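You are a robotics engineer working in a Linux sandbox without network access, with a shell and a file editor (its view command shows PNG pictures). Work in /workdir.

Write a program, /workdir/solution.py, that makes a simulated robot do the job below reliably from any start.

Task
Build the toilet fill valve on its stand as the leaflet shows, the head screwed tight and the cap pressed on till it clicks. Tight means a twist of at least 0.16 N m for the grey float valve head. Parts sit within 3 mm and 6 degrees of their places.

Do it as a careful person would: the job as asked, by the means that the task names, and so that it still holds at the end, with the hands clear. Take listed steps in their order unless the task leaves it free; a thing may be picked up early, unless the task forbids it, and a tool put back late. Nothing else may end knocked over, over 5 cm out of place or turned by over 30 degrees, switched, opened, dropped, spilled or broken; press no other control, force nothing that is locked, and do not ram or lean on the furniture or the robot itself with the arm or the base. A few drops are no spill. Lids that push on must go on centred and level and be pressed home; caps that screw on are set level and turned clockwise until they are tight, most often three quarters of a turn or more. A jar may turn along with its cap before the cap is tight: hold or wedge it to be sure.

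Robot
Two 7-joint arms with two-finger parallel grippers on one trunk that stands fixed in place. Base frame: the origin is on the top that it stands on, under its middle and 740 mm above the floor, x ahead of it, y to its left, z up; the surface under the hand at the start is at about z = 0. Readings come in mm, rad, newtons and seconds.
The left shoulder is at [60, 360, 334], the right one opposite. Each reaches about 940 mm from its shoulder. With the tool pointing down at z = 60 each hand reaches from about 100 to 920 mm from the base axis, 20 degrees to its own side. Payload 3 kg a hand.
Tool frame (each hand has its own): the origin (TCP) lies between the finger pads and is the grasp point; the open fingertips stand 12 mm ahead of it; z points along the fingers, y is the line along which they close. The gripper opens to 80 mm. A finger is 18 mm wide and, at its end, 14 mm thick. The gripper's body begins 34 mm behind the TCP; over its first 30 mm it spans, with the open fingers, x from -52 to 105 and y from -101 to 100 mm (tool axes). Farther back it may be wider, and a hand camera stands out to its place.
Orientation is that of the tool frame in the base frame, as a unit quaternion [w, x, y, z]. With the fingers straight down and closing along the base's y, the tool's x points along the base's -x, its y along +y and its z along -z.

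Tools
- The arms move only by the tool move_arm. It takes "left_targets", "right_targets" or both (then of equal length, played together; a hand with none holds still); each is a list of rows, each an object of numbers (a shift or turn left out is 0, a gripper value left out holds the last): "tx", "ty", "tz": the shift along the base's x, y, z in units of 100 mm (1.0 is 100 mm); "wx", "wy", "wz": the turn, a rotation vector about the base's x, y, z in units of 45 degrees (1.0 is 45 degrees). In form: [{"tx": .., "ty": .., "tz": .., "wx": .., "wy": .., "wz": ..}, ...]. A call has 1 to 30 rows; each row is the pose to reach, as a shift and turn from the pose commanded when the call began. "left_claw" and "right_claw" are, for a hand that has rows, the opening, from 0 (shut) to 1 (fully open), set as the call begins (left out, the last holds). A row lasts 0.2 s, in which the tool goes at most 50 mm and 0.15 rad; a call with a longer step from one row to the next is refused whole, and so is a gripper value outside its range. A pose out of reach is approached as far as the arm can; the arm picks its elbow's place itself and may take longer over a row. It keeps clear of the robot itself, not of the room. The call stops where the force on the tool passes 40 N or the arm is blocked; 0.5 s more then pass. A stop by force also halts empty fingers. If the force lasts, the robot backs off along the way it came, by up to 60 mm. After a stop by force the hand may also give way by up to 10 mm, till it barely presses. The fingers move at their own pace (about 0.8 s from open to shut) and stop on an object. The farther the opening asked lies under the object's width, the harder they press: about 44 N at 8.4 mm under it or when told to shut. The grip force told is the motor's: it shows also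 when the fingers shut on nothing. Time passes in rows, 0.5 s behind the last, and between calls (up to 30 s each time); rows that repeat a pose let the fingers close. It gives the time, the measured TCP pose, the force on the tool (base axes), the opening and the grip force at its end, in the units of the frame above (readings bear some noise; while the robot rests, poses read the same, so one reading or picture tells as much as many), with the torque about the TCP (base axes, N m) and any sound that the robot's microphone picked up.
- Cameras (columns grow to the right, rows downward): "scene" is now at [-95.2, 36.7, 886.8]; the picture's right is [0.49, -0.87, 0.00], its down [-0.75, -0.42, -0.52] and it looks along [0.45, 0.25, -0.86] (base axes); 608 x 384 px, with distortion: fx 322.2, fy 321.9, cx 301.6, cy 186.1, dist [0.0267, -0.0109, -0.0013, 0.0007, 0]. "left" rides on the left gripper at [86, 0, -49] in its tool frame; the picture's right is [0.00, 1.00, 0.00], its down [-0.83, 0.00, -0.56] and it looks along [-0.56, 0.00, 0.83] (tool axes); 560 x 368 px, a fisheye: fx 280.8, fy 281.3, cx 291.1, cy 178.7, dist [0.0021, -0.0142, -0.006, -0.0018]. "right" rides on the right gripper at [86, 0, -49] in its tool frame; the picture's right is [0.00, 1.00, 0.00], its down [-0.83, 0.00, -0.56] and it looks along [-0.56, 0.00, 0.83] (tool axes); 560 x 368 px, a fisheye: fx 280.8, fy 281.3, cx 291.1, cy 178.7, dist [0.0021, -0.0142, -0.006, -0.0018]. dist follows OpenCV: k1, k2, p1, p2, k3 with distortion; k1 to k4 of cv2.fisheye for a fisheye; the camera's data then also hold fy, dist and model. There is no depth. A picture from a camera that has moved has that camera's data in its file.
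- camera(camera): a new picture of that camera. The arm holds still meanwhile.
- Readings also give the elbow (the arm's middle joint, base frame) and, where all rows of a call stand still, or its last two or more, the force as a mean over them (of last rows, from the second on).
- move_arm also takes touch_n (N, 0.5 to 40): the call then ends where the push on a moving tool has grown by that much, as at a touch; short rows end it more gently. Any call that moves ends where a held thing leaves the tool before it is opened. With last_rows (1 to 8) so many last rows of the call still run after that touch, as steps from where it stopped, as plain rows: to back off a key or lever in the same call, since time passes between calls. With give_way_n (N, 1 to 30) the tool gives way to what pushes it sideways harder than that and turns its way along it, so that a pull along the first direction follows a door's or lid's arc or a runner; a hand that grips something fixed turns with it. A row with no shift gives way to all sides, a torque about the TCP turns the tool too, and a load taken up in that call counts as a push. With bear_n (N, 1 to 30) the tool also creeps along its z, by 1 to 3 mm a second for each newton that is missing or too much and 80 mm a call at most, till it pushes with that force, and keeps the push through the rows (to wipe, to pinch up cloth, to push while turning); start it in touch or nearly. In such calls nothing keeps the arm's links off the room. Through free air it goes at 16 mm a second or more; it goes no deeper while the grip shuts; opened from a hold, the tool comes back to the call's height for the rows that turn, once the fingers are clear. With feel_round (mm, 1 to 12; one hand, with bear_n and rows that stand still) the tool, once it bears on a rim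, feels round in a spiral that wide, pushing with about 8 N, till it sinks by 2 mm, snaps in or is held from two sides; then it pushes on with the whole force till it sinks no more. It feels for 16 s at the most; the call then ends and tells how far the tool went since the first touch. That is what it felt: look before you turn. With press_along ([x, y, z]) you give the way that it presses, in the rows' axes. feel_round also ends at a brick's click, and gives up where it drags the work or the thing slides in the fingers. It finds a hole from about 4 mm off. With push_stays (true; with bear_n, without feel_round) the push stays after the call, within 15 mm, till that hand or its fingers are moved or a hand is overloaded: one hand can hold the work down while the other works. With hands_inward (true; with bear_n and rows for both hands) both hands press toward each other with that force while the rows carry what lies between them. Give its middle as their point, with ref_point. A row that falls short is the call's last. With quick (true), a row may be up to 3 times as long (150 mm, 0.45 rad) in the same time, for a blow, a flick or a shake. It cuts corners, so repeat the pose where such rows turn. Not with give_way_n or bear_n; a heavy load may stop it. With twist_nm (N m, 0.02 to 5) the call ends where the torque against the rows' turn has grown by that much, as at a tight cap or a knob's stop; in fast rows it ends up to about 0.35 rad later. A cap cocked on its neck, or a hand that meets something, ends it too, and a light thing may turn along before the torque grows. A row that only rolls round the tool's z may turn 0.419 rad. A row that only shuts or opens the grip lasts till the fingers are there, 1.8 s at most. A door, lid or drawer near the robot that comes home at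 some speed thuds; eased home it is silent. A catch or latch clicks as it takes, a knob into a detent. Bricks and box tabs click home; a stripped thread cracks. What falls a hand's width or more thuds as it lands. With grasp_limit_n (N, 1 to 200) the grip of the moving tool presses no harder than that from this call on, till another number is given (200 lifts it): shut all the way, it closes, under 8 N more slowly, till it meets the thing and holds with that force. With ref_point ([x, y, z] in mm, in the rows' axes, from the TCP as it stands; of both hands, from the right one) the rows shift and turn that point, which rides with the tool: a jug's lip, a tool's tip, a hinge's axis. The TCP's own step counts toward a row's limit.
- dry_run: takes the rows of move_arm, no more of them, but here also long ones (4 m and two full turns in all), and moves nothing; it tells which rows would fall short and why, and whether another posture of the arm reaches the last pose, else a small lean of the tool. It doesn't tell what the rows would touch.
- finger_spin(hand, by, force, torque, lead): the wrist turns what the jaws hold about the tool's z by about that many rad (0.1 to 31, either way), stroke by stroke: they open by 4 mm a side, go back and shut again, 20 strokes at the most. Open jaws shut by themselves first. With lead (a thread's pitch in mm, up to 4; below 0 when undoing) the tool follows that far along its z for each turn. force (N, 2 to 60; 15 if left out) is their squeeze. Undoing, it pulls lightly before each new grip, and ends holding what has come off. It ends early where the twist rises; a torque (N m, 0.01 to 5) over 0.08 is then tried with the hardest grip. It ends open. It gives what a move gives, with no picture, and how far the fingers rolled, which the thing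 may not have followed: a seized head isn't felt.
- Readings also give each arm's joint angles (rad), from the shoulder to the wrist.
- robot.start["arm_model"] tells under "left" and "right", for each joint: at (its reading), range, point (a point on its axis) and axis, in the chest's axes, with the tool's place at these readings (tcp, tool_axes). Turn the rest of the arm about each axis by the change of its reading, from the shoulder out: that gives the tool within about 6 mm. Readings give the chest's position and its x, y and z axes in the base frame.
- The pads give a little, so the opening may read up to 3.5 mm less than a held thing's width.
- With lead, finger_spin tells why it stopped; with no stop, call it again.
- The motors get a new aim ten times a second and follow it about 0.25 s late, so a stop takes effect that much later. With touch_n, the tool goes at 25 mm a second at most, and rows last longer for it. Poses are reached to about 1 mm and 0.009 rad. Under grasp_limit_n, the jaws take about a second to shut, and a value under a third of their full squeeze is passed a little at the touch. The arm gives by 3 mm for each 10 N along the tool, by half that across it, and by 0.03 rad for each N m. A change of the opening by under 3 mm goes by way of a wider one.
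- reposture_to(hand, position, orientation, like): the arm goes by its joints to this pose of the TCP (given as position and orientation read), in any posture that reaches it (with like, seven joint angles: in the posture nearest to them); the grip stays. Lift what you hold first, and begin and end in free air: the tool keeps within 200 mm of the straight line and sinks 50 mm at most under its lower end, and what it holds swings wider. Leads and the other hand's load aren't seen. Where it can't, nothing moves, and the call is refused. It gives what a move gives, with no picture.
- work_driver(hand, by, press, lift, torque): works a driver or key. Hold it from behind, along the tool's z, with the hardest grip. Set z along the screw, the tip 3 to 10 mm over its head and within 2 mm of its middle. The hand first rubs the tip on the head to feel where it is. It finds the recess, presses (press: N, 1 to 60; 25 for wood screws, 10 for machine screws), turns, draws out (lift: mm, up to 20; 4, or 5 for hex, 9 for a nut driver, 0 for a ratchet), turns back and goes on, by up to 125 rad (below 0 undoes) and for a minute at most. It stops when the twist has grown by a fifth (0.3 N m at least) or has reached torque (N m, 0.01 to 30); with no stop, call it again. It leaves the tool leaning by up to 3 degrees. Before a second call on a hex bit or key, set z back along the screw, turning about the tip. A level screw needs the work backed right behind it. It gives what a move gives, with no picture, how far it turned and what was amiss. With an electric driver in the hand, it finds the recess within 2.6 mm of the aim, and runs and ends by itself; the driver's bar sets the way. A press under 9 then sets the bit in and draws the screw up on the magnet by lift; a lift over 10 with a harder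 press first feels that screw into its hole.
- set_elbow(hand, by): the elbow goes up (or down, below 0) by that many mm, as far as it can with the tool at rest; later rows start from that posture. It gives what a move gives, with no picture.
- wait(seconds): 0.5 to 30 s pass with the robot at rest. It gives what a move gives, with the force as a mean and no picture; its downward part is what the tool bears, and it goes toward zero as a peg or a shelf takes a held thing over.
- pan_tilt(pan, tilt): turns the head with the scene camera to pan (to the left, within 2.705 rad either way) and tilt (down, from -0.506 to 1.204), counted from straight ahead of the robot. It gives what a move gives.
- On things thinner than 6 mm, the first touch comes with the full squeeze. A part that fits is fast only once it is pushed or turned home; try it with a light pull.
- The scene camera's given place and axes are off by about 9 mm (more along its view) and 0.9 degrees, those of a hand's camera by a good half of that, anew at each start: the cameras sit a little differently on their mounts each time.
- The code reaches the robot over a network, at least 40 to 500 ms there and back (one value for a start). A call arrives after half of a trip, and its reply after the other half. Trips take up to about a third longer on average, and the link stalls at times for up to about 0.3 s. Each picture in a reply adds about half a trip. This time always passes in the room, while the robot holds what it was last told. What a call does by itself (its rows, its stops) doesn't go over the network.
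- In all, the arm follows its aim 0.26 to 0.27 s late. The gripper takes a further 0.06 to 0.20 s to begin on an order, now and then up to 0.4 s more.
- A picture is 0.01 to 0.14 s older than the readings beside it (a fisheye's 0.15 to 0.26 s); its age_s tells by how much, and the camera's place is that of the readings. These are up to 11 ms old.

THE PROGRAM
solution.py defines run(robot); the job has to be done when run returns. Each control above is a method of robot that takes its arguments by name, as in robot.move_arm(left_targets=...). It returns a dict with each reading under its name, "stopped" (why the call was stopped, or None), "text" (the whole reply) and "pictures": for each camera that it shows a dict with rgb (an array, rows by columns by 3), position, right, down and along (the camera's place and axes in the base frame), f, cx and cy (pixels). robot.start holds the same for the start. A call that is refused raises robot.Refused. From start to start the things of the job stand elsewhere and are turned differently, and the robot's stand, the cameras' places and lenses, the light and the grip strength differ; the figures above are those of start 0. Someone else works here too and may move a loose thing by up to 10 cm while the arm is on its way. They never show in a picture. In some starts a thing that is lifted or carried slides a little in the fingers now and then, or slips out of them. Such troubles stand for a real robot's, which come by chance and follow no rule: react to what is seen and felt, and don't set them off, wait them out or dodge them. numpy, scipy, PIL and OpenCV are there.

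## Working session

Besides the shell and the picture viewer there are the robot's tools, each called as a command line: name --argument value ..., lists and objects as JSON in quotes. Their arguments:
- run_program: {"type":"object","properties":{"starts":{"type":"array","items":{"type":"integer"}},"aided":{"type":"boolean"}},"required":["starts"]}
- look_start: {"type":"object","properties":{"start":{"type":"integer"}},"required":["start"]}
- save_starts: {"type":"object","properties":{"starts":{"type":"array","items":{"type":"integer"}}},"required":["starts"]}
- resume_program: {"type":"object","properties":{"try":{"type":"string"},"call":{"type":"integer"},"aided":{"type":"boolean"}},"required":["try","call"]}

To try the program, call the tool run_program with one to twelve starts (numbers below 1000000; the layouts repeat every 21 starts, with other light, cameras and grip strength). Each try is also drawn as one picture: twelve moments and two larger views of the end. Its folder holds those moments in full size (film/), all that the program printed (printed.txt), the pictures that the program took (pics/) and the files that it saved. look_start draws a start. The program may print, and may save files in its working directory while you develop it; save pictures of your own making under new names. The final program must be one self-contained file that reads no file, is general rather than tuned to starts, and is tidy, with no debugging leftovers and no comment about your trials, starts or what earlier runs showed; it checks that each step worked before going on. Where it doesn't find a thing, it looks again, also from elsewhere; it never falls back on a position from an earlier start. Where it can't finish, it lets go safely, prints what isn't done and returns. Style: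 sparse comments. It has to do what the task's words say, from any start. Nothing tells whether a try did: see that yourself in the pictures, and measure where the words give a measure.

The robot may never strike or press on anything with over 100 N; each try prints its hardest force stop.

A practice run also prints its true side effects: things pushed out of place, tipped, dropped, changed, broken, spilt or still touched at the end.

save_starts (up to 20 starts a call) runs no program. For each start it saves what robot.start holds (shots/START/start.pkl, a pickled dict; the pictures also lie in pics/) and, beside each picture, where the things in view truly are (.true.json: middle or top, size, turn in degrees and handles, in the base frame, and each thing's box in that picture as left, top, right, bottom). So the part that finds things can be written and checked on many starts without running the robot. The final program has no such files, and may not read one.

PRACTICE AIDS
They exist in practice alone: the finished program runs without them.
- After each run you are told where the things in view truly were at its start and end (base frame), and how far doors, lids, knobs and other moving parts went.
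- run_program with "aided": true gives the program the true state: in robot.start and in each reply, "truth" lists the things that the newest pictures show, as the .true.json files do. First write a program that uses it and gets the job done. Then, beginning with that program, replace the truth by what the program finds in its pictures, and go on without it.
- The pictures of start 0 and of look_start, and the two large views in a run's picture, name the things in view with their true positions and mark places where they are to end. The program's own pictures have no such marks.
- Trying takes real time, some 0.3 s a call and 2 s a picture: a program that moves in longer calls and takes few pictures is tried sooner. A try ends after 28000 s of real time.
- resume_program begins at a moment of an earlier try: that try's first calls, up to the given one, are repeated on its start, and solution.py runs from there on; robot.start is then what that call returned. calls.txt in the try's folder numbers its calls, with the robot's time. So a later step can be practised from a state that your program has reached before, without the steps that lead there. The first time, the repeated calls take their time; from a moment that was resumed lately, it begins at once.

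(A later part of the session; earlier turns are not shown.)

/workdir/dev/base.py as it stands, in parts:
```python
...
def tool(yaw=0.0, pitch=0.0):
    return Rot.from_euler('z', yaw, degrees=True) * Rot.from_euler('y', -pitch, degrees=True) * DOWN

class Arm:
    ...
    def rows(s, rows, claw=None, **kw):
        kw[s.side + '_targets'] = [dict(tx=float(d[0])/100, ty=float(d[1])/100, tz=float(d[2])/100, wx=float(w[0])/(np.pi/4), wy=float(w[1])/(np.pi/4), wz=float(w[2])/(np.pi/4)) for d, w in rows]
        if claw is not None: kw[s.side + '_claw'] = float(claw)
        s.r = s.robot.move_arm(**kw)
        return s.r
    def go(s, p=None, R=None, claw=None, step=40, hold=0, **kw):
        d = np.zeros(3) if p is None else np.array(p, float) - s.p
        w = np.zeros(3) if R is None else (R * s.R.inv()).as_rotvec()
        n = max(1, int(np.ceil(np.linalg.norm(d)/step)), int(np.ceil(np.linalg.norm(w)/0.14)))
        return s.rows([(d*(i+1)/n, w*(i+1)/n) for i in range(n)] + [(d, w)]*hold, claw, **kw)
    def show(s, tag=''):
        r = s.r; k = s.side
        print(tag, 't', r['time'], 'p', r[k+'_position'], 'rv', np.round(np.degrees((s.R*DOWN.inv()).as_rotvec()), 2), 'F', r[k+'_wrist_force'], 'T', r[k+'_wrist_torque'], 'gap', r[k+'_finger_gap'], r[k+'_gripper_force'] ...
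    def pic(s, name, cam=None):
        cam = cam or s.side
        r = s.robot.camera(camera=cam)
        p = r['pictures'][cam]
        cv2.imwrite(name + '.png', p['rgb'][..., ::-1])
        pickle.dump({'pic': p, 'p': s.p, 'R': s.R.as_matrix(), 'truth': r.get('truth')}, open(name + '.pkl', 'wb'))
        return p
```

```bash
cd /workdir; ls -R runs/002_start0; cat runs/002_start0/calls.txt | cut -c1-200; cat > dev/mont.py <<'EOF'
import sys, cv2, numpy as np
# mont.py out scale cols [r] files...
out, sc, cols = sys.argv[1], float(sys.argv[2]), int(sys.argv[3])
fs = sys.argv[4:]; rot = False; crop=None
if fs[0] == 'r': rot = True; fs = fs[1:]
if fs[0].startswith('c='): crop=[int(v) for v in fs[0][2:].split(',')]; fs=fs[1:]
ims = []
for f in fs:
    im = cv2.imread(f)
    if crop: im = im[crop[1]:crop[3], crop[0]:crop[2]]
    if rot: im = im[::-1, ::-1]
    im = cv2.resize(im, None, fx=sc, fy=sc, interpolation=cv2.INTER_CUBIC if sc > 1 else cv2.INTER_AREA)
    cv2.putText(im, '/'.join(f.split('/')[-2:])[:-4], (3, 12), 0, 0.42, (0, 255, 255), 1)
    ims.append(im)
h = max(i.shape[0] for i in ims); w = max(i.shape[1] for i in ims)
W = np.zeros((h * ((len(ims) + cols - 1) // cols), w * cols, 3), np.uint8)
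for k, im in enumerate(ims):
    W[k // cols * h:k // cols * h + im.shape[0], k % cols * w:k % cols * w + im.shape[1]] = im
cv2.imwrite(out, W)
EOF
d=runs/002_start0; python3 dev/mont.py pics/m.png 1.7 2 r $d/leafA0.png $d/leafA2.png $d/leafB1.png $d/leafB0.png $d/top.png $d/top2.png
```

```text
runs/002_start0:
calls.txt
film
film.png
leafA0.pkl
leafA0.png
leafA1.pkl
leafA1.png
leafA2.pkl
leafA2.png
leafB0.pkl
leafB0.png
leafB1.pkl
leafB1.png
pics
printed.txt
solution.py
top.pkl
top.png
top2.pkl
top2.png

runs/002_start0/film:
00_0s.png
01_0s.png
02_7s.png
03_7s.png
04_7s.png
05_14s.png
06_14s.png
07_19s.png
08_19s.png
09_19s.png
10_19s.png
11_19s.png

runs/002_start0/pics:
000_left.json
000_left.png
000_right.json
000_right.png
000_scene.json
000_scene.png
002_left.json
002_left.png
004_left.json
004_left.png
007_left.json
007_left.png
009_left.json
009_left.png
011_left.json
011_left.png
014_left.json
014_left.png
017_left.json
017_left.png
018_left.json
018_left.png
1 1.8 s move_arm
2 2.2 s camera
3 4.2 s move_arm
4 4.6 s camera
5 6.5 s move_arm
6 6.8 s camera
7 8.6 s move_arm
8 9.2 s camera
9 11.2 s move_arm
10 11.6 s camera
11 13.6 s move_arm
12 14.0 s camera
13 16.4 s move_arm
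14 17.9 s move_arm
15 18.3 s camera
16 18.9 s camera
```

View /workdir/pics/m.png

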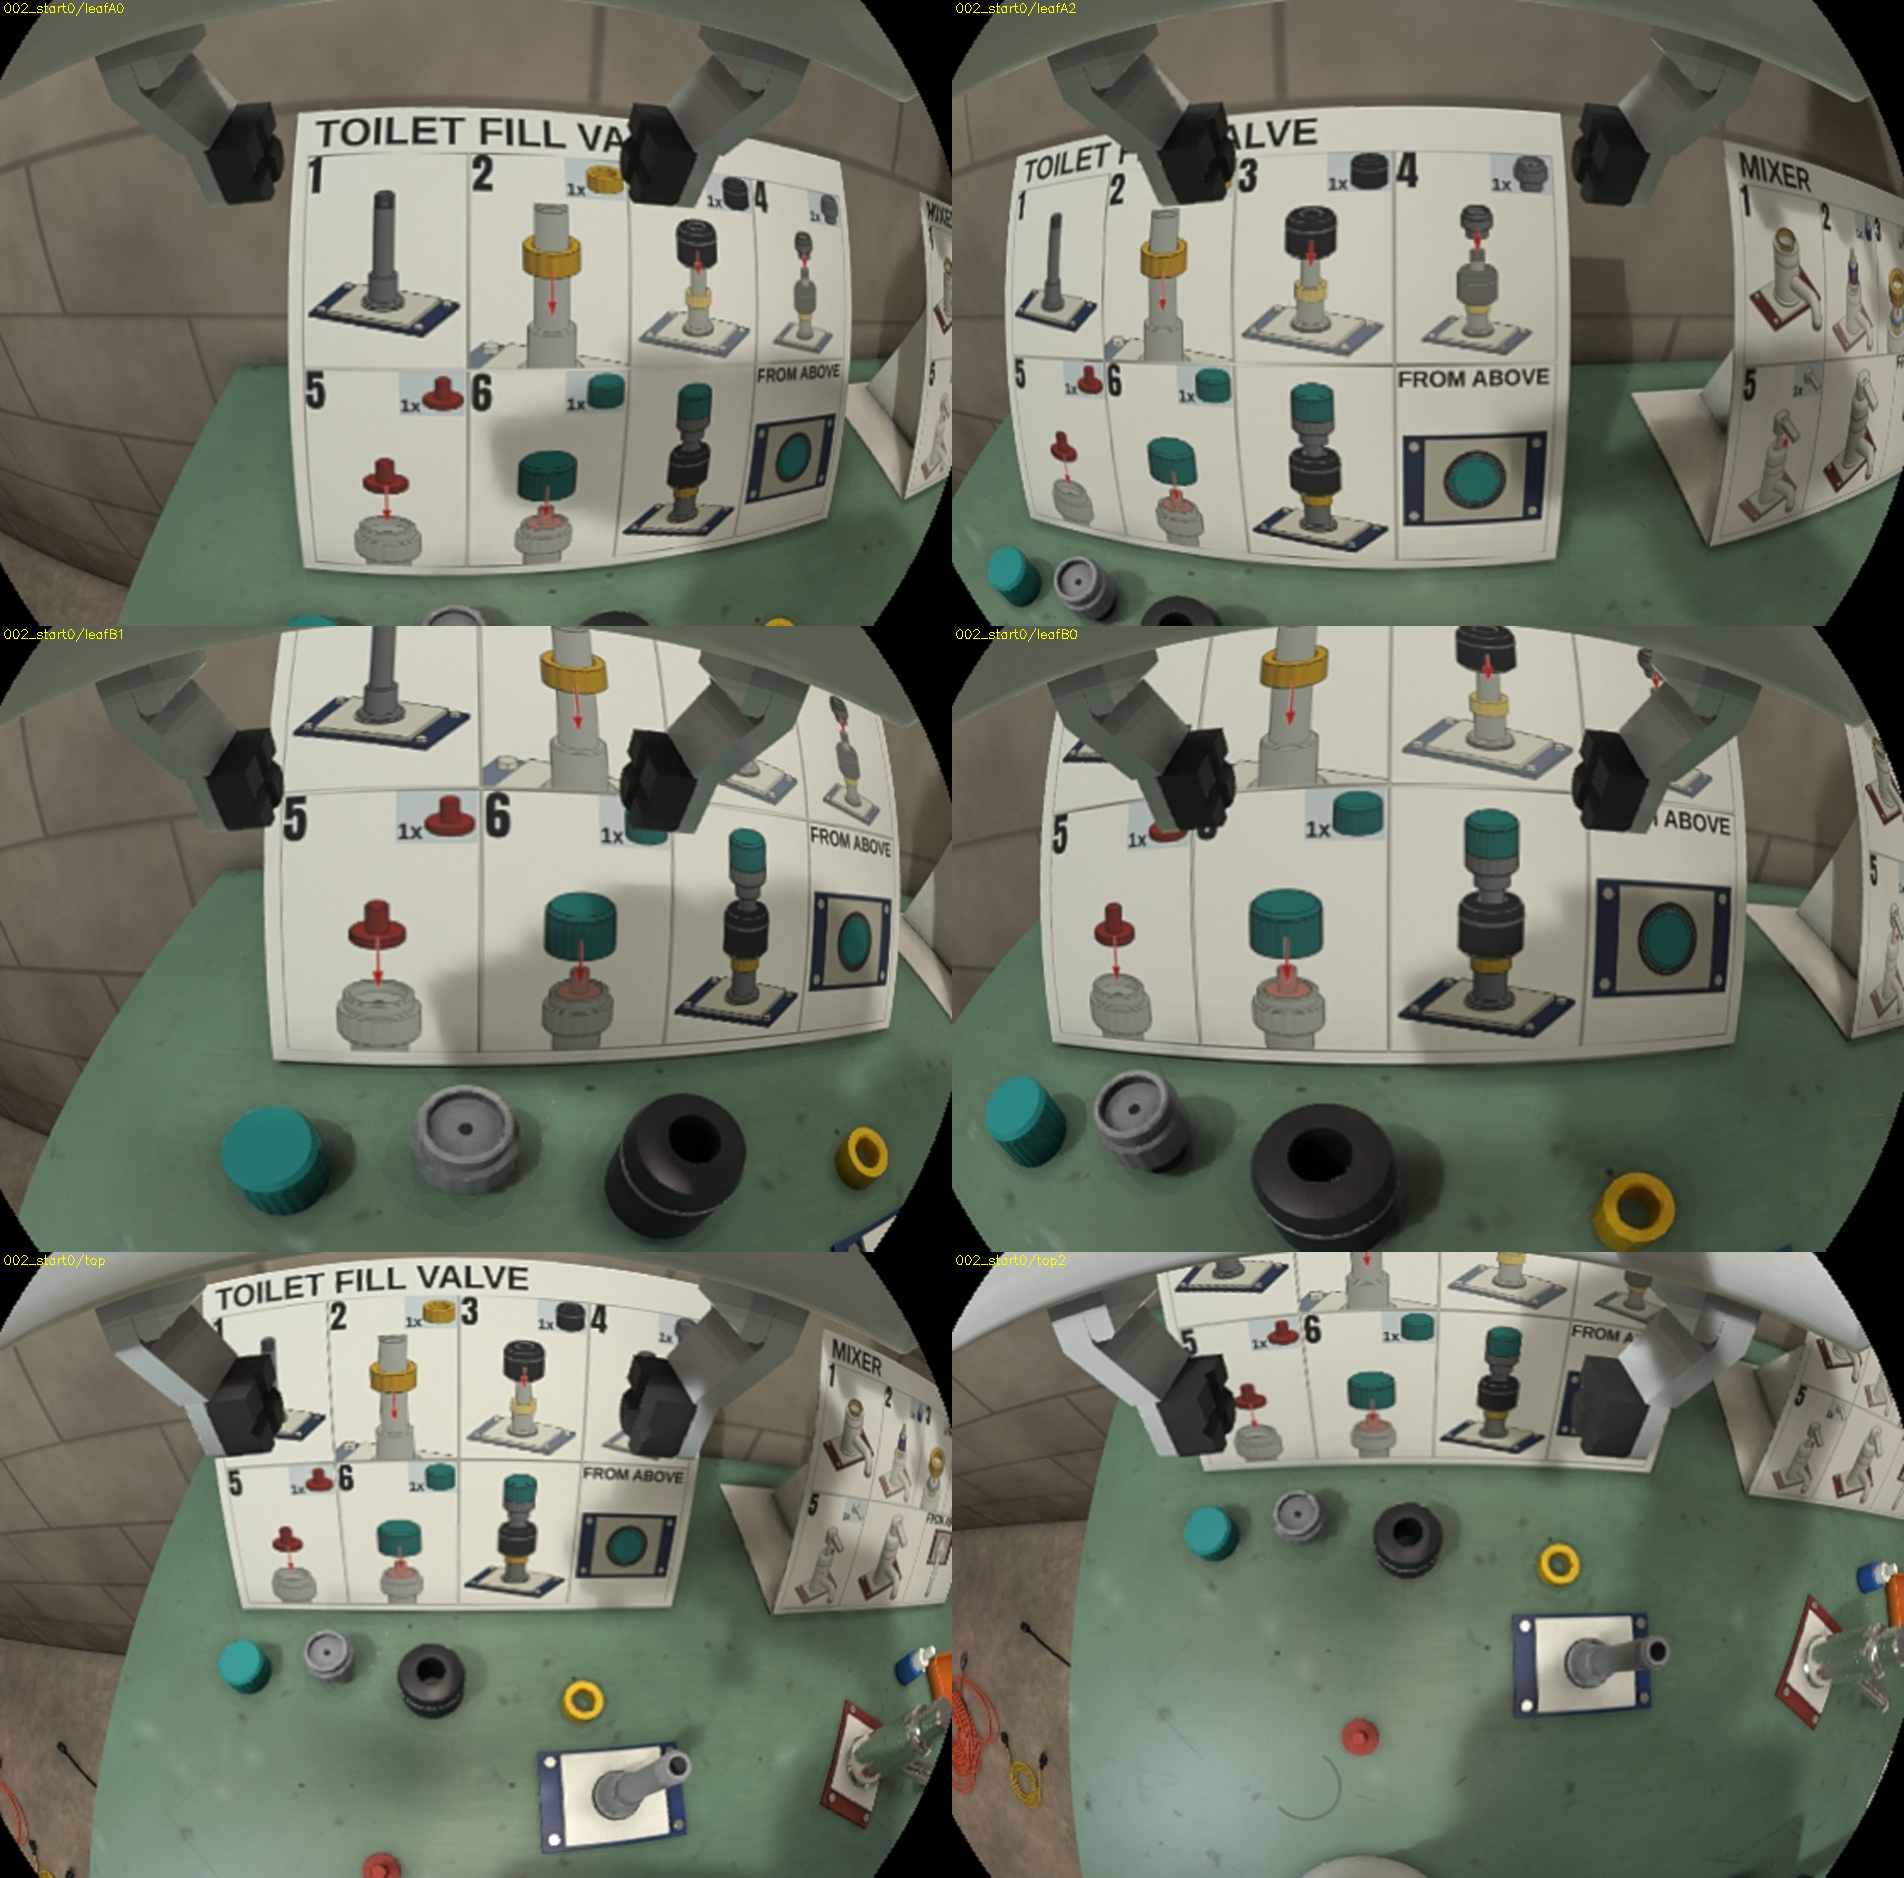

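```bash
cd /workdir; cat > dev/cam.py <<'EOF'
import numpy as np, cv2, pickle
from scipy.spatial.transform import Rotation as Rot
class Cam:
    def __init__(s, pic, fix=np.zeros(6)):
        s.pic = pic
        A = np.array([pic['right'], pic['down'], pic['along']], float).T
        u, _, v = np.linalg.svd(A); A = u @ v
        s.A = A @ Rot.from_rotvec(fix[3:]).as_matrix()
        s.o = np.array(pic['position'], float) + A @ fix[:3]
        s.f = np.array([pic['f'], pic['fy']]); s.c = np.array([pic['cx'], pic['cy']]); s.k = np.array(pic['dist'])
    def project(s, P):
        q = (np.asarray(P, float) - s.o) @ s.A
        r = np.hypot(q[..., 0], q[..., 1]) + 1e-12
        t = np.arctan2(r, q[..., 2]); t2 = t*t; k = s.k
        d = t*(1+t2*(k[0]+t2*(k[1]+t2*(k[2]+t2*k[3]))))
        return q[..., :2]*(d/r)[..., None]*s.f + s.c
    def ray(s, uv):
        m = (np.asarray(uv, float)-s.c)/s.f
        d = np.linalg.norm(m, axis=-1)+1e-12; t = d.copy(); k = s.k
        for _ in range(12):
            t2 = t*t; t = d/(1+t2*(k[0]+t2*(k[1]+t2*(k[2]+t2*k[3]))))
        q = np.concatenate([m*(np.sin(t)/d)[..., None], np.cos(t)[..., None]], -1)
        return q @ s.A.T
    def on_plane(s, uv, z):
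        d = s.ray(uv); return s.o + d*((z-s.o[2])/d[..., 2])[..., None]
def load(f): return pickle.load(open(f, 'rb'))
def tri(cs, uvs):
    M = np.zeros((3,3)); b = np.zeros(3)
    for c, uv in zip(cs, uvs):
        d = c.ray(uv); Q = np.eye(3)-np.outer(d, d); M += Q; b += Q@c.o
    return np.linalg.solve(M, b)
EOF
cd dev; python3 -c "
from cam import *
a=Cam(load('../runs/002_start0/top.pkl')['pic']); b=Cam(load('../runs/002_start0/top2.pkl')['pic'])
s=Cam(load('../shots/0/start.pkl')['pictures']['left'])
def un(x,y): return np.array([559-(x%952)/1.7,367-(y%626)/1.7])
print(tri([a,b,s],[un(678,1762),un(1657,1649),[44,90]]))
print(a.on_plane(un(612,1797),10),b.on_plane(un(1585,1664),10))
print(a.on_plane(un(584,1700),14),b.on_plane(un(1560,1563),14))
"
```

```text
[288.21121709 178.01930947 109.99038835]
[284.42558804 190.03601265  10.        ] [283.12905309 188.56408625  10.        ]
[366.37394271 206.45025866  14.        ] [365.54652867 206.54155112  14.        ]
```

```bash
cd /workdir; cat dev/base.py > solution.py; cat >> solution.py <<'EOF'

def look(a, target, dist, yaw, pitch, off=0):
    R = tool(yaw, pitch)
    ax = R.apply(Rot.from_euler('y', off, degrees=True).apply([-0.563, 0, 0.8265]))
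    p = np.array(target) - ax*dist - R.apply([86, 0, -49])
    a.go(p, R, hold=1); a.show()

def run(robot):
    a = Arm(robot)
    S = np.array([286, 187, 0.])
    a.go([330, 310, 330], tool(0, 0))
    for i, (yaw, pitch, z) in enumerate([(0, 0, 210), (60, 0, 210), (0, -25, 270), (-60, 0, 210), (-120, 0, 210), (-170, 0, 210), (-90, -25, 270)]):
        a.go(S + [0, 0, z], tool(yaw, pitch), hold=1); a.show(); a.pic(f's{i}')
    a.go([286, 300, 250], tool(-90, 30))
    a.go([286, 260, 130], tool(-90, 40)); a.show(); a.pic('side0')
    a.go([286, 260, 175], tool(-90, 50)); a.show(); a.pic('side1')
    a.go([286, 300, 250], tool(-60, 0))
    T = {t['name']: t['centre'] for t in robot.start['truth']}
    for n, c in T.items():
        if 'leaflet' in n or 'mixer' in n or 'dome' in n: continue
        yaw = -60 if 'red' in n else 0 if 'yellow' not in n else -75
        a.go([c[0], c[1], 230], tool(yaw, 0))
        zz = 2*c[2]+25 if 'yellow' not in n else 190
        a.go([c[0], c[1], zz], tool(yaw, 0)); a.show(); a.pic(n.split()[0]+'0')
        if 'yellow' not in n and 'red' not in n:
            a.go([c[0]-10, c[1], 110], tool(yaw, 25)); a.show(); a.pic(n.split()[0]+'1')
            a.go([c[0]-20, c[1], 85], tool(yaw, 20)); a.show(); a.pic(n.split()[0]+'2')
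        a.go([c[0], c[1], 230], tool(yaw, 0))
    a.go(claw=0, hold=5); a.show(); a.pic('shut')
    a.go(claw=0.5, hold=5); a.show(); a.pic('half')
EOF
```

```text
(no output)
```

run_program --starts '[0]' --aided true

```text
start 0: the program ran to its end; ended at 89 s after 57 calls; force stops 0; side effects: none; picture: runs/003_start0/film.png
truly, at the start (base frame, mm): yellow lock ring middle [370.0, 202.0, 7.0], turned -88.0 degrees; black float middle [386.0, 328.0, 22.0], turned -78.0 degrees; red diaphragm middle [232.0, 364.0, 10.0], turned -82.0 degrees; grey float valve head middle [405.0, 415.0, 19.0], turned -89.0 degrees; teal top cap middle [396.0, 496.0, 14.0], turned -81.0 degrees; fill valve leaflet middle [558.0, 307.0, 133.0], turned -89.0 degrees; mixer lever middle [249.0, -137.0, 128.0], turned -35.0 degrees; chrome dome middle [268.0, -110.0, 100.0], turned -35.0 degrees; mixer leaflet middle [547.0, -240.0, 133.0], turned -90.0 degrees
truly, at the end (base frame, mm): yellow lock ring middle [370.0, 202.0, 7.0], turned -88.0 degrees; black float middle [386.0, 328.0, 22.0], turned -78.0 degrees; red diaphragm middle [232.0, 364.0, 10.0], turned -82.0 degrees; grey float valve head middle [405.0, 415.0, 19.0], turned -89.0 degrees; teal top cap middle [396.0, 496.0, 14.0], turned -81.0 degrees; fill valve leaflet middle [558.0, 307.0, 133.0], turned -89.0 degrees; mixer lever middle [249.0, -137.0, 128.0], turned -35.0 degrees; chrome dome middle [268.0, -110.0, 100.0], turned -35.0 degrees; mixer leaflet middle [547.0, -240.0, 133.0], turned -90.0 degrees
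, 0.4] T [0.03, 0.02, -0.03] gap 79.9 0.1 stop None pics []
 t 18.5 p [284.8, 187.6, 209.9] rv [  -0.28    0.   -120.1 ] F [0.1, -0.4, 0.0] T [-0.01, -0.04, -0.01] gap 79.9 0.0 stop None pics []
 t 21.7 p [285.9, 186.8, 209.3] rv [   0.     -0.34 -169.9 ] F [-0.8, -1.2, -0.2] T [0.0, -0.01, -0.01] gap 79.9 0.0 stop None pics []
 t 25.7 p [286.1, 187.1, 270.5] rv [ 19.33  19.59 -88.22] F [-0.5, 0.1, -0.1] T [0.01, 0.0, -0.01] gap 79.9 0.0 stop None pics []
 t 29.8 p [288.2, 269.2, 254.1] rv [-12.51 -12.   -89.64] F [-0.2, -1.0, 0.0] T [-0.01, 0.0, 0.0] gap 79.9 0.1 stop None pics []
 t 31.7 p [289.7, 269.2, 253.1] rv [-13.28 -12.39 -89.66] F [0.0, 1.2, 0.1] T [-0.01, -0.01, 0.0] gap 79.9 0.0 stop None pics []
 t 37.3 p [369.7, 202.1, 190.5] rv [  0.49  -0.37 -75.05] F [-0.2, 0.2, 0.5] T [-0.03, -0.01, 0.0] gap 79.9 0.2 stop None pics []
 t 44.6 p [386.1, 327.7, 69.6] rv [ 0.    0.   -0.11] F [-0.3, 0.6, 0.1] T [0.0, 0.0, 0.0] gap 79.9 0.1 stop None pics []
 t 49.2 p [377.9, 328.8, 100.7] rv [  0.12 -18.89  -0.23] F [0.3, 0.0, 0.2] T [-0.04, -0.02, 0.01] gap 79.9 0.1 stop None pics []
 t 51.2 p [367.2, 327.2, 84.5] rv [  0.35 -20.39   0.12] F [0.3, -0.2, -0.3] T [0.01, -0.01, -0.01] gap 79.9 0.0 stop None pics []
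 t 57.4 p [256.2, 357.6, 80.2] rv [  0.47  -1.77 -50.05] F [0.4, -0.2, 0.6] T [0.01, -0.01, -0.01] gap 79.9 0.1 stop stopped in row 5 (left hand): the arm was blocked (arm near the robot's body); the commanded pose is now the measured one pics []
 t 63.2 p [404.7, 415.1, 61.5] rv [0.   0.34 0.  ] F [0.2, -0.3, -0.1] T [-0.05, -0.01, -0.04] gap 79.9 0.0 stop None pics []
 t 65.5 p [399.6, 415.5, 89.9] rv [  0.34 -14.01  -0.11] F [-0.7, -0.1, 0.2] T [0.01, 0.01, 0.02] gap 79.9 0.1 stop None pics []
 t 68.6 p [384.9, 414.5, 84.9] rv [  0.   -19.92   0.  ] F [0.4, 0.7, -0.3] T [0.0, 0.01, 0.02] gap 79.9 0.1 stop None pics []
 t 73.8 p [396.0, 496.6, 52.7] rv [-0.34  0.11  0.34] F [0.5, 0.1, 0.4] T [-0.02, -0.01, 0.0] gap 79.9 0.1 stop None pics []
 t 76.5 p [385.5, 495.2, 109.3] rv [  0.23 -24.6   -0.12] F [-0.1, 0.7, -0.2] T [-0.01, 0.0, -0.03] gap 79.9 0.0 stop None pics []
 t 78.3 p [375.6, 495.8, 85.6] rv [  0.   -20.28   0.12] F [-0.1, -0.3, 0.8] T [0.02, -0.03, -0.01] gap 79.9 0.1 stop None pics []
 t 84.9 p [388.2, 496.0, 167.4] rv [ 0.23 -8.95 -0.11] F [0.3, 0.5, -0.3] T [0.0, 0.01, -0.02] gap 0.0 33.0 stop None pics []
 t 88.1 p [388.2, 496.0, 167.4] rv [ 0.23 -8.95 -0.11] F [-0.4, -0.3, -1.0] T [0.05, 0.0, 0.01] gap 40.0 0.1 stop None pics []
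```

```bash
cd /workdir; d=runs/003_start0; cut -c1-330 $d/printed.txt | sed 's/F \[.*gap/gap/' | head -14;  python3 dev/mont.py pics/m.png 1.1 3 r $d/s[0-6].png $d/side*.png $d/yellow0.png $d/black?.png $d/red0.png $d/grey?.png $d/teal0.png $d/teal2.png $d/shut.png $d/half.png
```

```text
 t 4.3 p [287.6, 185.7, 209.8] rv [0. 0. 0.] gap 79.9 0.1 stop None pics []
 t 7.7 p [285.5, 187.9, 210.4] rv [-0.12 -0.24 59.75] gap 79.9 0.0 stop None pics []
 t 11.3 p [286.2, 187.0, 270.6] rv [ 0.   25.29  0.23] gap 79.9 0.1 stop None pics []
 t 15.1 p [286.7, 186.3, 210.2] rv [ -0.12   0.12 -60.1 ] gap 79.9 0.1 stop None pics []
 t 18.5 p [284.8, 187.6, 209.9] rv [  -0.28    0.   -120.1 ] gap 79.9 0.0 stop None pics []
 t 21.7 p [285.9, 186.8, 209.3] rv [   0.     -0.34 -169.9 ] gap 79.9 0.0 stop None pics []
 t 25.7 p [286.1, 187.1, 270.5] rv [ 19.33  19.59 -88.22] gap 79.9 0.0 stop None pics []
 t 29.8 p [288.2, 269.2, 254.1] rv [-12.51 -12.   -89.64] gap 79.9 0.1 stop None pics []
 t 31.7 p [289.7, 269.2, 253.1] rv [-13.28 -12.39 -89.66] gap 79.9 0.0 stop None pics []
 t 37.3 p [369.7, 202.1, 190.5] rv [  0.49  -0.37 -75.05] gap 79.9 0.2 stop None pics []
 t 44.6 p [386.1, 327.7, 69.6] rv [ 0.    0.   -0.11] gap 79.9 0.1 stop None pics []
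 t 49.2 p [377.9, 328.8, 100.7] rv [  0.12 -18.89  -0.23] gap 79.9 0.1 stop None pics []
 t 51.2 p [367.2, 327.2, 84.5] rv [  0.35 -20.39   0.12] gap 79.9 0.0 stop None pics []
 t 57.4 p [256.2, 357.6, 80.2] rv [  0.47  -1.77 -50.05] gap 79.9 0.1 stop stopped in row 5 (left hand): the arm was blocked (arm near the robot's body); the commanded pose is now the measured one pics []
```

View /workdir/pics/m.png

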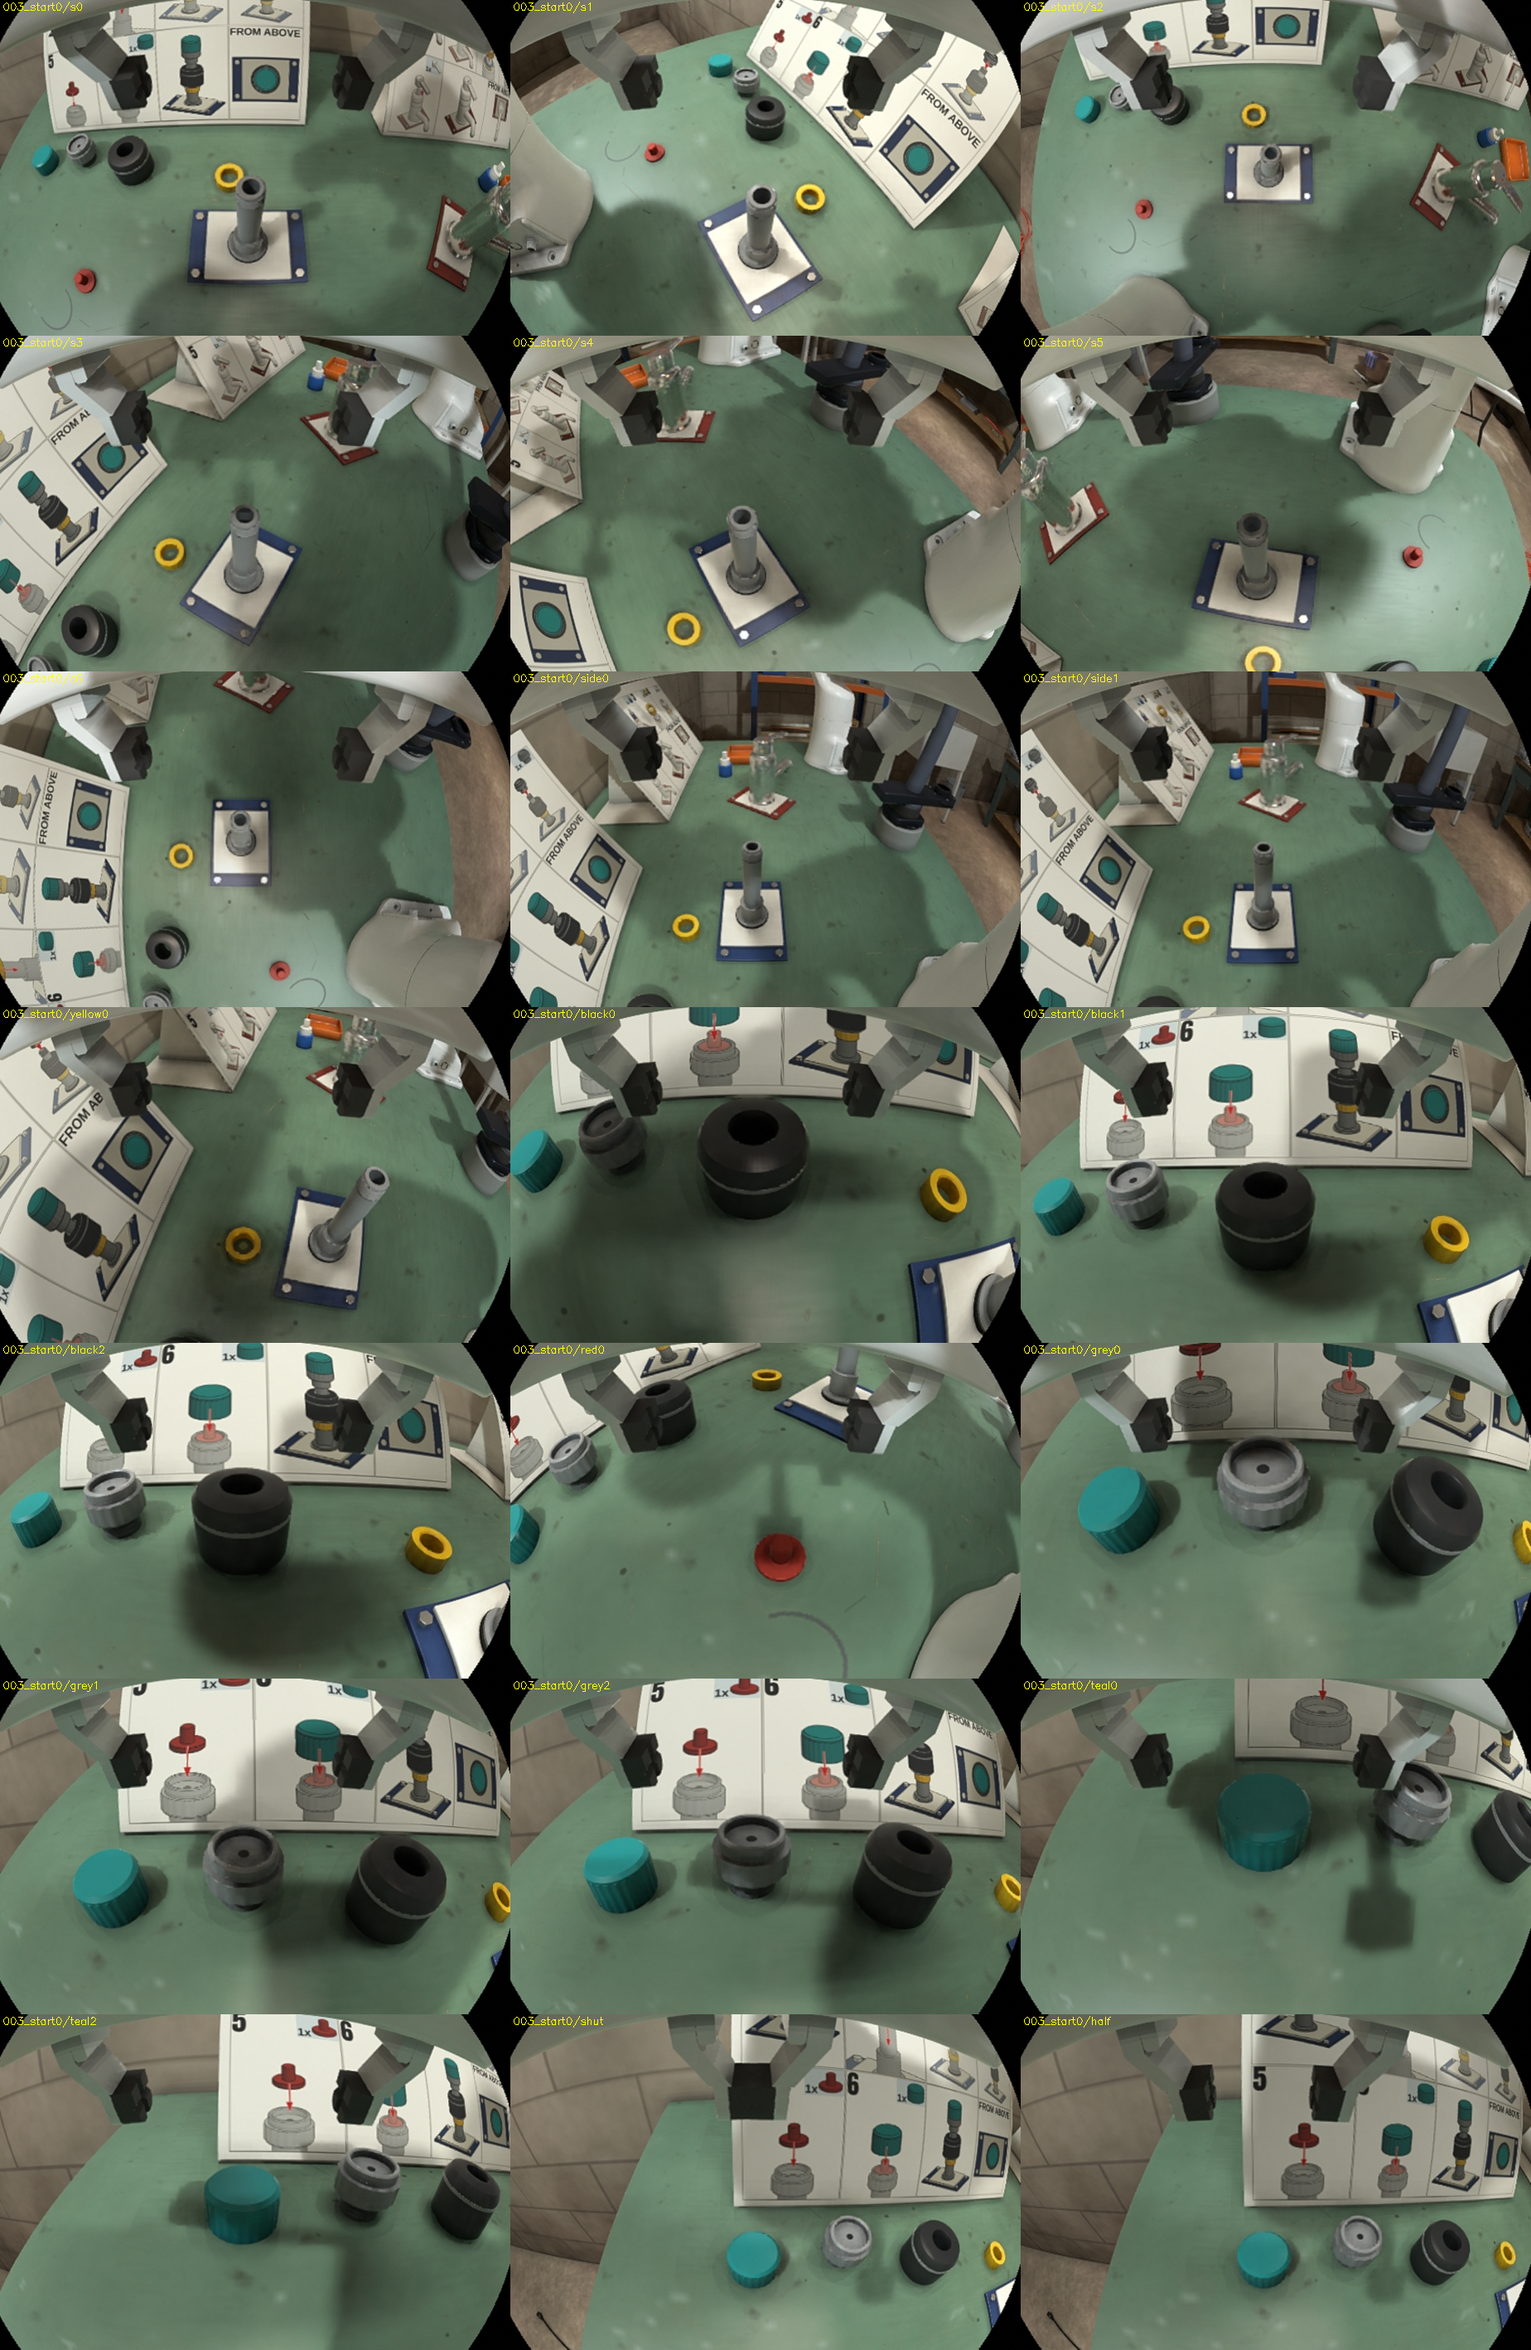

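```bash
cd /workdir; cat dev/base.py > solution.py; cat >> solution.py <<'EOF'

def dry(a, p, yaw, pitch=0):
    rows = []
    for q in ([p[0], p[1], 220], p):
        d = np.array(q) - a.p
        for fr in ([0.5, 1] if q is not p else [1]):
            w = (tool(yaw*fr, pitch*fr) * a.R.inv()).as_rotvec()
            dd = d*fr
            rows.append(dict(tx=dd[0]/100, ty=dd[1]/100, tz=dd[2]/100, wx=w[0]/(np.pi/4), wy=w[1]/(np.pi/4), wz=w[2]/(np.pi/4)))
    return a.robot.dry_run(**{a.side+'_targets': rows})

def run(robot):
    a = Arm(robot); b = Arm(robot, 'right')
    a.go([350, 330, 300], tool(0, 0))
    P = [(232,364), (158,271), (192,304), (175,280), (198,171), (233,428), (218,516), (217,379), (269,416), (250,359), (276,512), (300,290)]
    for p in P:
        for yaw in [0, 45, 90, -45, -90, -135, -175]:
            r = dry(a, [p[0], p[1], 14], yaw)
            print('L', p, yaw, r['text'].replace('\n', ' | '))
    print(r)
    a.go([250, 700, 350], tool(0, 0)); a.show()
    b.r = a.r
    b.go([330, 100, 300], tool(0, 0)); b.show()
    for p in P:
        for yaw in [0, 45, 90, 135, 175, -45]:
            r = dry(b, [p[0], p[1], 14], yaw)
            print('R', p, yaw, r['text'].replace('\n', ' | '))
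EOF
```

```text
(no output)
```

run_program --starts '[0]'

```text
start 0: the program ran to its end; ended at 73 s after 159 calls; force stops 0; side effects: none; picture: runs/004_start0/film.png
truly, at the start (base frame, mm): yellow lock ring middle [370.0, 202.0, 7.0], turned -88.0 degrees; black float middle [386.0, 328.0, 22.0], turned -78.0 degrees; red diaphragm middle [232.0, 364.0, 10.0], turned -82.0 degrees; grey float valve head middle [405.0, 415.0, 19.0], turned -89.0 degrees; teal top cap middle [396.0, 496.0, 14.0], turned -81.0 degrees; fill valve leaflet middle [558.0, 307.0, 133.0], turned -89.0 degrees; mixer lever middle [249.0, -137.0, 128.0], turned -35.0 degrees; chrome dome middle [268.0, -110.0, 100.0], turned -35.0 degrees; mixer leaflet middle [547.0, -240.0, 133.0], turned -90.0 degrees
truly, at the end (base frame, mm): yellow lock ring middle [370.0, 202.0, 7.0], turned -88.0 degrees; black float middle [386.0, 328.0, 22.0], turned -78.0 degrees; red diaphragm middle [232.0, 364.0, 10.0], turned -82.0 degrees; grey float valve head middle [405.0, 415.0, 19.0], turned -89.0 degrees; teal top cap middle [396.0, 496.0, 14.0], turned -81.0 degrees; mixer lever middle [249.0, -137.0, 128.0], turned -35.0 degrees; chrome dome middle [268.0, -110.0, 100.0], turned -35.0 degrees; fill valve leaflet middle [558.0, 307.0, 133.0], turned -89.0 degrees; new cartridge middle [357.0, -246.0, 33.0], turned -35.0 degrees
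nd 0.0 rad; no clear posture reaches the last pose from here; it does with the tool turned by [0.524, -0.052, 0.0] rad about the base axes)
R (269, 416) -45 right hand would fall short: row 3 (row 3: the arm would meet the other arm; short by 175.0 mm and 0.0 rad; no clear posture reaches the last pose from here; it does with the tool turned by [0.524, 0.0, 0.0] rad about the base axes)
R (250, 359) 0 right hand would fall short: row 3 (row 3: the arm would meet the robot's body; short by 90.0 mm and 0.0 rad; no clear posture reaches the last pose from here; it does with the tool turned by [0.367, 0.367, 0.0] rad about the base axes)
R (250, 359) 45 every row is in reach
R (250, 359) 90 right hand would fall short: row 3 (row 3: the arm would meet the robot's body; short by 103.0 mm and 0.0 rad; no clear posture reaches the last pose from here; it does with the tool turned by [0.367, 0.367, 0.0] rad about the base axes)
R (250, 359) 135 every row is in reach
R (250, 359) 175 every row is in reach
R (250, 359) -45 right hand would fall short: row 2, 3 (row 2: the arm would meet the other arm; short by 10.0 mm and 0.035 rad; no clear posture reaches the last pose from here; it does with the tool turned by [0.192, 0.192, 0.0] rad about the base axes)
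R (276, 512) 0 right hand would fall short: row 2, 3 (row 2: the arm is stretched; short by 110.0 mm and 0.0 rad; no clear posture reaches the last pose from here)
R (276, 512) 45 right hand would fall short: row 2, 3 (row 2: the arm is stretched; short by 110.0 mm and 0.209 rad; no clear posture reaches the last pose from here)
R (276, 512) 90 right hand would fall short: row 2, 3 (row 2: the arm is stretched; short by 110.0 mm and 0.419 rad; no clear posture reaches the last pose from here)
R (276, 512) 135 right hand would fall short: row 2, 3 (row 2: the arm is stretched; short by 111.0 mm and 0.611 rad; no clear posture reaches the last pose from here)
R (276, 512) 175 right hand would fall short: row 2, 3 (row 2: the arm is stretched; short by 111.0 mm and 0.803 rad; no clear posture reaches the last pose from here)
R (276, 512) -45 right hand would fall short: row 2, 3 (row 2: the arm is stretched; short by 109.0 mm and 0.209 rad; no clear posture reaches the last pose from here)
R (300, 290) 0 every row is in reach
R (300, 290) 45 every row is in reach
R (300, 290) 90 every row is in reach
R (300, 290) 135 every row is in reach
R (300, 290) 175 every row is in reach
R (300, 290) -45 every row is in reach
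```

```bash
cd /workdir; d=runs/004_start0; python3 - <<'EOF'
import re
L=open('runs/004_start0/printed.txt').read().splitlines()
cur=None
for l in L:
    m=re.match(r'([LR] \(\d+, \d+\)) (-?\d+) (.*)',l)
    if not m: print('\n'+l[:400]); continue
    if m[1]!=cur: cur=m[1]; print('\n'+cur,end=': ')
    t=m[3]
    if 'every row' in t: s='OK'
    else:
        why=re.search(r'row (\d): (.*?); short by ([\d.]+)',t)
        s=f"r{why[1]}{why[2].split()[-1][:5]}{int(float(why[3]))}"+('/P' if 'no clear' not in t else '/lean' if 'turned by' in t else '')
    print(m[2],s,end=' | ')
print()
print([l for l in L if 'fall short' in l and 'no clear' not in l][:3])
EOF
```

```text
L (232, 364): 0 r2body65/lean | 45 r2shoul57/P | 90 r2body65/lean | -45 r2body69/P | -90 r2shoul55/lean | -135 r2body58/P | -175 r2body64/P | 
L (158, 271): 0 r1shoul7 | 45 r1shoul8 | 90 r1shoul9 | -45 r1body22 | -90 r1shoul7 | -135 r1body7 | -175 r1shoul6 | 
L (192, 304): 0 r2shoul89 | 45 r2shoul87 | 90 r1body7 | -45 r1body10 | -90 r2body86 | -135 r2shoul84 | -175 r2body87/lean | 
L (175, 280): 0 r2shoul100 | 45 r2shoul101 | 90 r2shoul101 | -45 r2shoul100 | -90 r2shoul99 | -135 r2shoul99 | -175 r2shoul99/lean | 
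L (198, 171): 0 r3shoul207/P | 45 r3shoul207/P | 90 r3shoul206/P | -45 r3shoul207/P | -90 r3shoul202/P | -135 r3shoul201/P | -175 r3shoul203/P | 
L (233, 428): 0 r2body79/lean | 45 r2shoul63/lean | 90 r2body69/lean | -45 r2body78/lean | -90 r2shoul61/lean | -135 r2body70/P | -175 r2body74/P | 
L (218, 516): 0 r2body107/P | 45 r2body93/P | 90 r2shoul71/P | -45 r2shoul67/P | -90 r2body82/P | -135 r2body95/P | -175 r2shoul61/P | 
L (217, 379): 0 r2body81 | 45 r2shoul71/lean | 90 r2body78 | -45 r2body84/lean | -90 r2shoul69 | -135 r2body70/P | -175 r2body78/P | 
L (269, 416): 0 r2body40/P | 45 r2shoul28/P | 90 r2body33/P | -45 r2shoul25/P | -90 r2shoul24/P | -135 r2body33/P | -175 r2shoul24/P | 
L (250, 359): 0 r2body49/lean | 45 r2shoul42/P | 90 r2body49/lean | -45 r2body53/P | -90 r2shoul39/lean | -135 r2body44/P | -175 r2body48/P | 
L (276, 512): 0 OK | 45 OK | 90 OK | -45 OK | -90 OK | -135 r3body173/P | -175 r3body171/P | 
L (300, 290): 0 r3body184/P | 45 r3body200/P | 90 r3body185/P | -45 r3body196/P | -90 r3body194/P | -135 r3body193/P | -175 r3body194/P | 
{'stopped': None, 'text': "left hand would fall short: row 3 (row 3: the arm would meet the robot's body; short by 194.0 mm and 0.0 rad; another posture of the arm reaches the last pose)", 'left hand would fall short': "row 3 (row 3: the arm would meet the robot's body; short by 194.0 mm and 0.0 rad; another posture of the arm reaches the last pose)", 'pictures': {}}

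 t 40.5 p [249.6, 699.6, 349.2] rv [-0.23 -0.11  0.  ] F [-0.2, -0.2, 0.5] T [-0.02, -0.03, 0.01] gap 79.9 0.1 stop None pics []

 t 42.4 p [329.8, 100.2, 300.1] rv [-0.11 -0.11 -0.11] F [-1.1, 0.1, -0.2] T [0.0, 0.05, 0.01] gap 80.3 0.1 stop None pics []

R (232, 364): 0 r3arm196 | 45 r3arm196/P | 90 r3arm185 | 135 r3arm175/P | 175 r3arm175/P | -45 r2arm29/lean | 
R (158, 271): 0 r2arm72 | 45 r2arm55 | 90 r2arm85 | 135 r2arm32/lean | 175 r2arm16/lean | -45 r2arm86 | 
R (192, 304): 0 r2arm57 | 45 r2arm19 | 90 r2arm61 | 135 r3arm163/lean | 175 r3body93/lean | -45 r2arm30 | 
R (175, 280): 0 r2arm64 | 45 r2arm38 | 90 r2arm72 | 135 r3body94/lean | 175 r3body93/lean | -45 r2arm64 | 
R (198, 171): 0 OK | 45 OK | 90 OK | 135 OK | 175 OK | -45 OK | 
R (233, 428): 0 r2arm15 | 45 r2stret11 | 90 r2stret10 | 135 r2arm9 | 175 r2stret8/lean | -45 r2arm28 | 
R (218, 516): 0 r2stret103 | 45 r2stret103 | 90 r2stret104 | 135 r2stret104 | 175 r2stret105 | -45 r2stret103 | 
R (217, 379): 0 r2arm38 | 45 r2arm8/lean | 90 r2arm35 | 135 r3arm206/lean | 175 r3arm206/P | -45 r2arm45/lean | 
R (269, 416): 0 r3arm134 | 45 r3arm143/lean | 90 r3arm163/lean | 135 r3arm185/lean | 175 r3arm161/lean | -45 r3arm175/lean | 
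R (250, 359): 0 r3body90/lean | 45 OK | 90 r3body103/lean | 135 OK | 175 OK | -45 r2arm10/lean | 
R (276, 512): 0 r2stret110 | 45 r2stret110 | 90 r2stret110 | 135 r2stret111 | 175 r2stret111 | -45 r2stret109 | 
R (300, 290): 0 OK | 45 OK | 90 OK | 135 OK | 175 OK | -45 OK | 
['L (232, 364) 45 left hand would fall short: row 2, 3 (row 2: joint 2, 4 at its end (1 is at the shoulder); short by 57.0 mm and 0.297 rad; another posture of the arm reaches the last pose)', "L (232, 364) -45 left hand would fall short: row 2, 3 (row 2: the arm would meet the robot's body; short by 69.0 mm and 0.367 rad; another posture of the arm reaches the last pose)", "L (232, 364) -135 left hand would fall short: row 2, 3 (row 2: the arm would meet the robot's body; short by 58.0 mm and 0.925 rad; another posture of the arm reaches the last pose)"]
```

```bash
cd /workdir; cat dev/base.py > solution.py; cat >> solution.py <<'EOF'

def dry(a, path):
    rows = []
    for q, yaw, pitch in path:
        d = np.array(q) - a.p
        w = (tool(yaw, pitch) * a.R.inv()).as_rotvec()
        rows.append(dict(tx=d[0]/100, ty=d[1]/100, tz=d[2]/100, wx=w[0]/(np.pi/4), wy=w[1]/(np.pi/4), wz=w[2]/(np.pi/4)))
    return a.robot.dry_run(**{a.side+'_targets': rows})

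def run(robot):
    a = Arm(robot); b = Arm(robot, 'right')
    b.go([400, 30, 330], tool(0, 0))
    a.go([400, 330, 400], tool(-90, 0))
    a.go([400, 330, 370], tool(-90, 45)); a.show()
    def shot(n):
        a.pic(n); b.r = robot.wait(seconds=0.5); pickle.dump((b.p, b.R.as_matrix()), open(n+'_b.pkl', 'wb'))
    b.go([400, 80, 330], tool(0, 0)); shot('g0')
    b.go([400, 110, 330], tool(90, 0)); shot('g1')
    b.go([400, 80, 330], tool(0, 0))
    b.go([400, 80, 330], tool(-90, 0)); shot('g2')
    b.go([400, -100, 330], tool(0, 0))
    a.go([400, 330, 400], tool(-90, 0))
    a.go([400, 330, 300], tool(0, 0))
    P = [(232,364), (158,271), (192,304), (175,280), (233,428), (218,516), (217,379), (269,416), (250,359), (300,290), (227,320), (253,296), (239,510), (300,420)]
    for p in P:
        u = np.array(p) - [60, 360]; r = np.linalg.norm(u); u = u/r
        be = np.degrees(np.arctan2(u[1], u[0]))
        for pitch in [0, -10, -20, -30, -40]:
            R = tool(be, pitch); g = np.array([p[0], p[1], 14]); pre = g - R.apply([0,0,70])
            gate = np.array([60, 360, 200]) + np.append(u, 0)*max(r, 300)
            print('L', p, pitch, dry(a, [(gate, be, pitch), (pre, be, pitch), (g, be, pitch)])['text'].replace('\n', ' | '))
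    for S in [(286,187), (260,220), (300,230)]:
        for yaw in [0, -45, -90, 45]:
            print('L', S, yaw, dry(a, [((*S, 250), yaw, 0), ((*S, 170), yaw, 0), ((*S, 100), yaw, 0)])['text'].replace('\n', ' | '))
    a.go([400, 600, 400], tool(45, 0))
    a.go([60, 860, 400], tool(90, 0)); a.show()
    b.go([330, 100, 300], tool(90, 0)); b.show()
    for k in range(2):
        print('park', k, a.r['left_joint angles'])
        for p in P:
            if p[1] > 440: continue
            u = np.array(p) - [60, 360]; r = np.linalg.norm(u); u = u/r
            be = np.degrees(np.arctan2(-u[1], -u[0])) % 360
            for yaw, pitch in [(be, 0), (be, 10), (be, 20), (be-30, 0), (be-30, 15)]:
                R = tool(yaw, pitch); g = np.array([p[0], p[1], 14]); pre = g - R.apply([0,0,70])
                gate = np.array([60, 360, 200]) + np.append(u, 0)*max(r, 230)
                print('R', p, int(yaw-be+pitch), dry(b, [(gate, yaw, pitch), (pre, yaw, pitch), (g, yaw, pitch)])['text'].replace('\n', ' | '))
        a.go([-290, 710, 400], tool(135, 0)); a.show()
EOF
cat > dev/drysum.py <<'EOF'
import re,sys
L=open(sys.argv[1]).read().splitlines()
cur=None
for l in L:
    m=re.match(r'([LR] \(\d+, \d+\)) (-?\d+) (.*)',l)
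    if not m: print('\n'+l[:110],end=''); cur=None; continue
    if m[1]!=cur: cur=m[1]; print('\n'+cur,end=': ')
    t=m[3]
    if 'every row' in t: s='OK'
    else:
        why=re.search(r'row (\d): (.*?); short by ([\d.]+)',t)
        s=f"r{why[1]}{why[2].split()[-1][:4]}{int(float(why[3]))}"+('P' if 'no clear' not in t else 'l' if 'turned by' in t else '')
    print(m[2],s,end=' | ')
EOF
```

```text
(no output)
```

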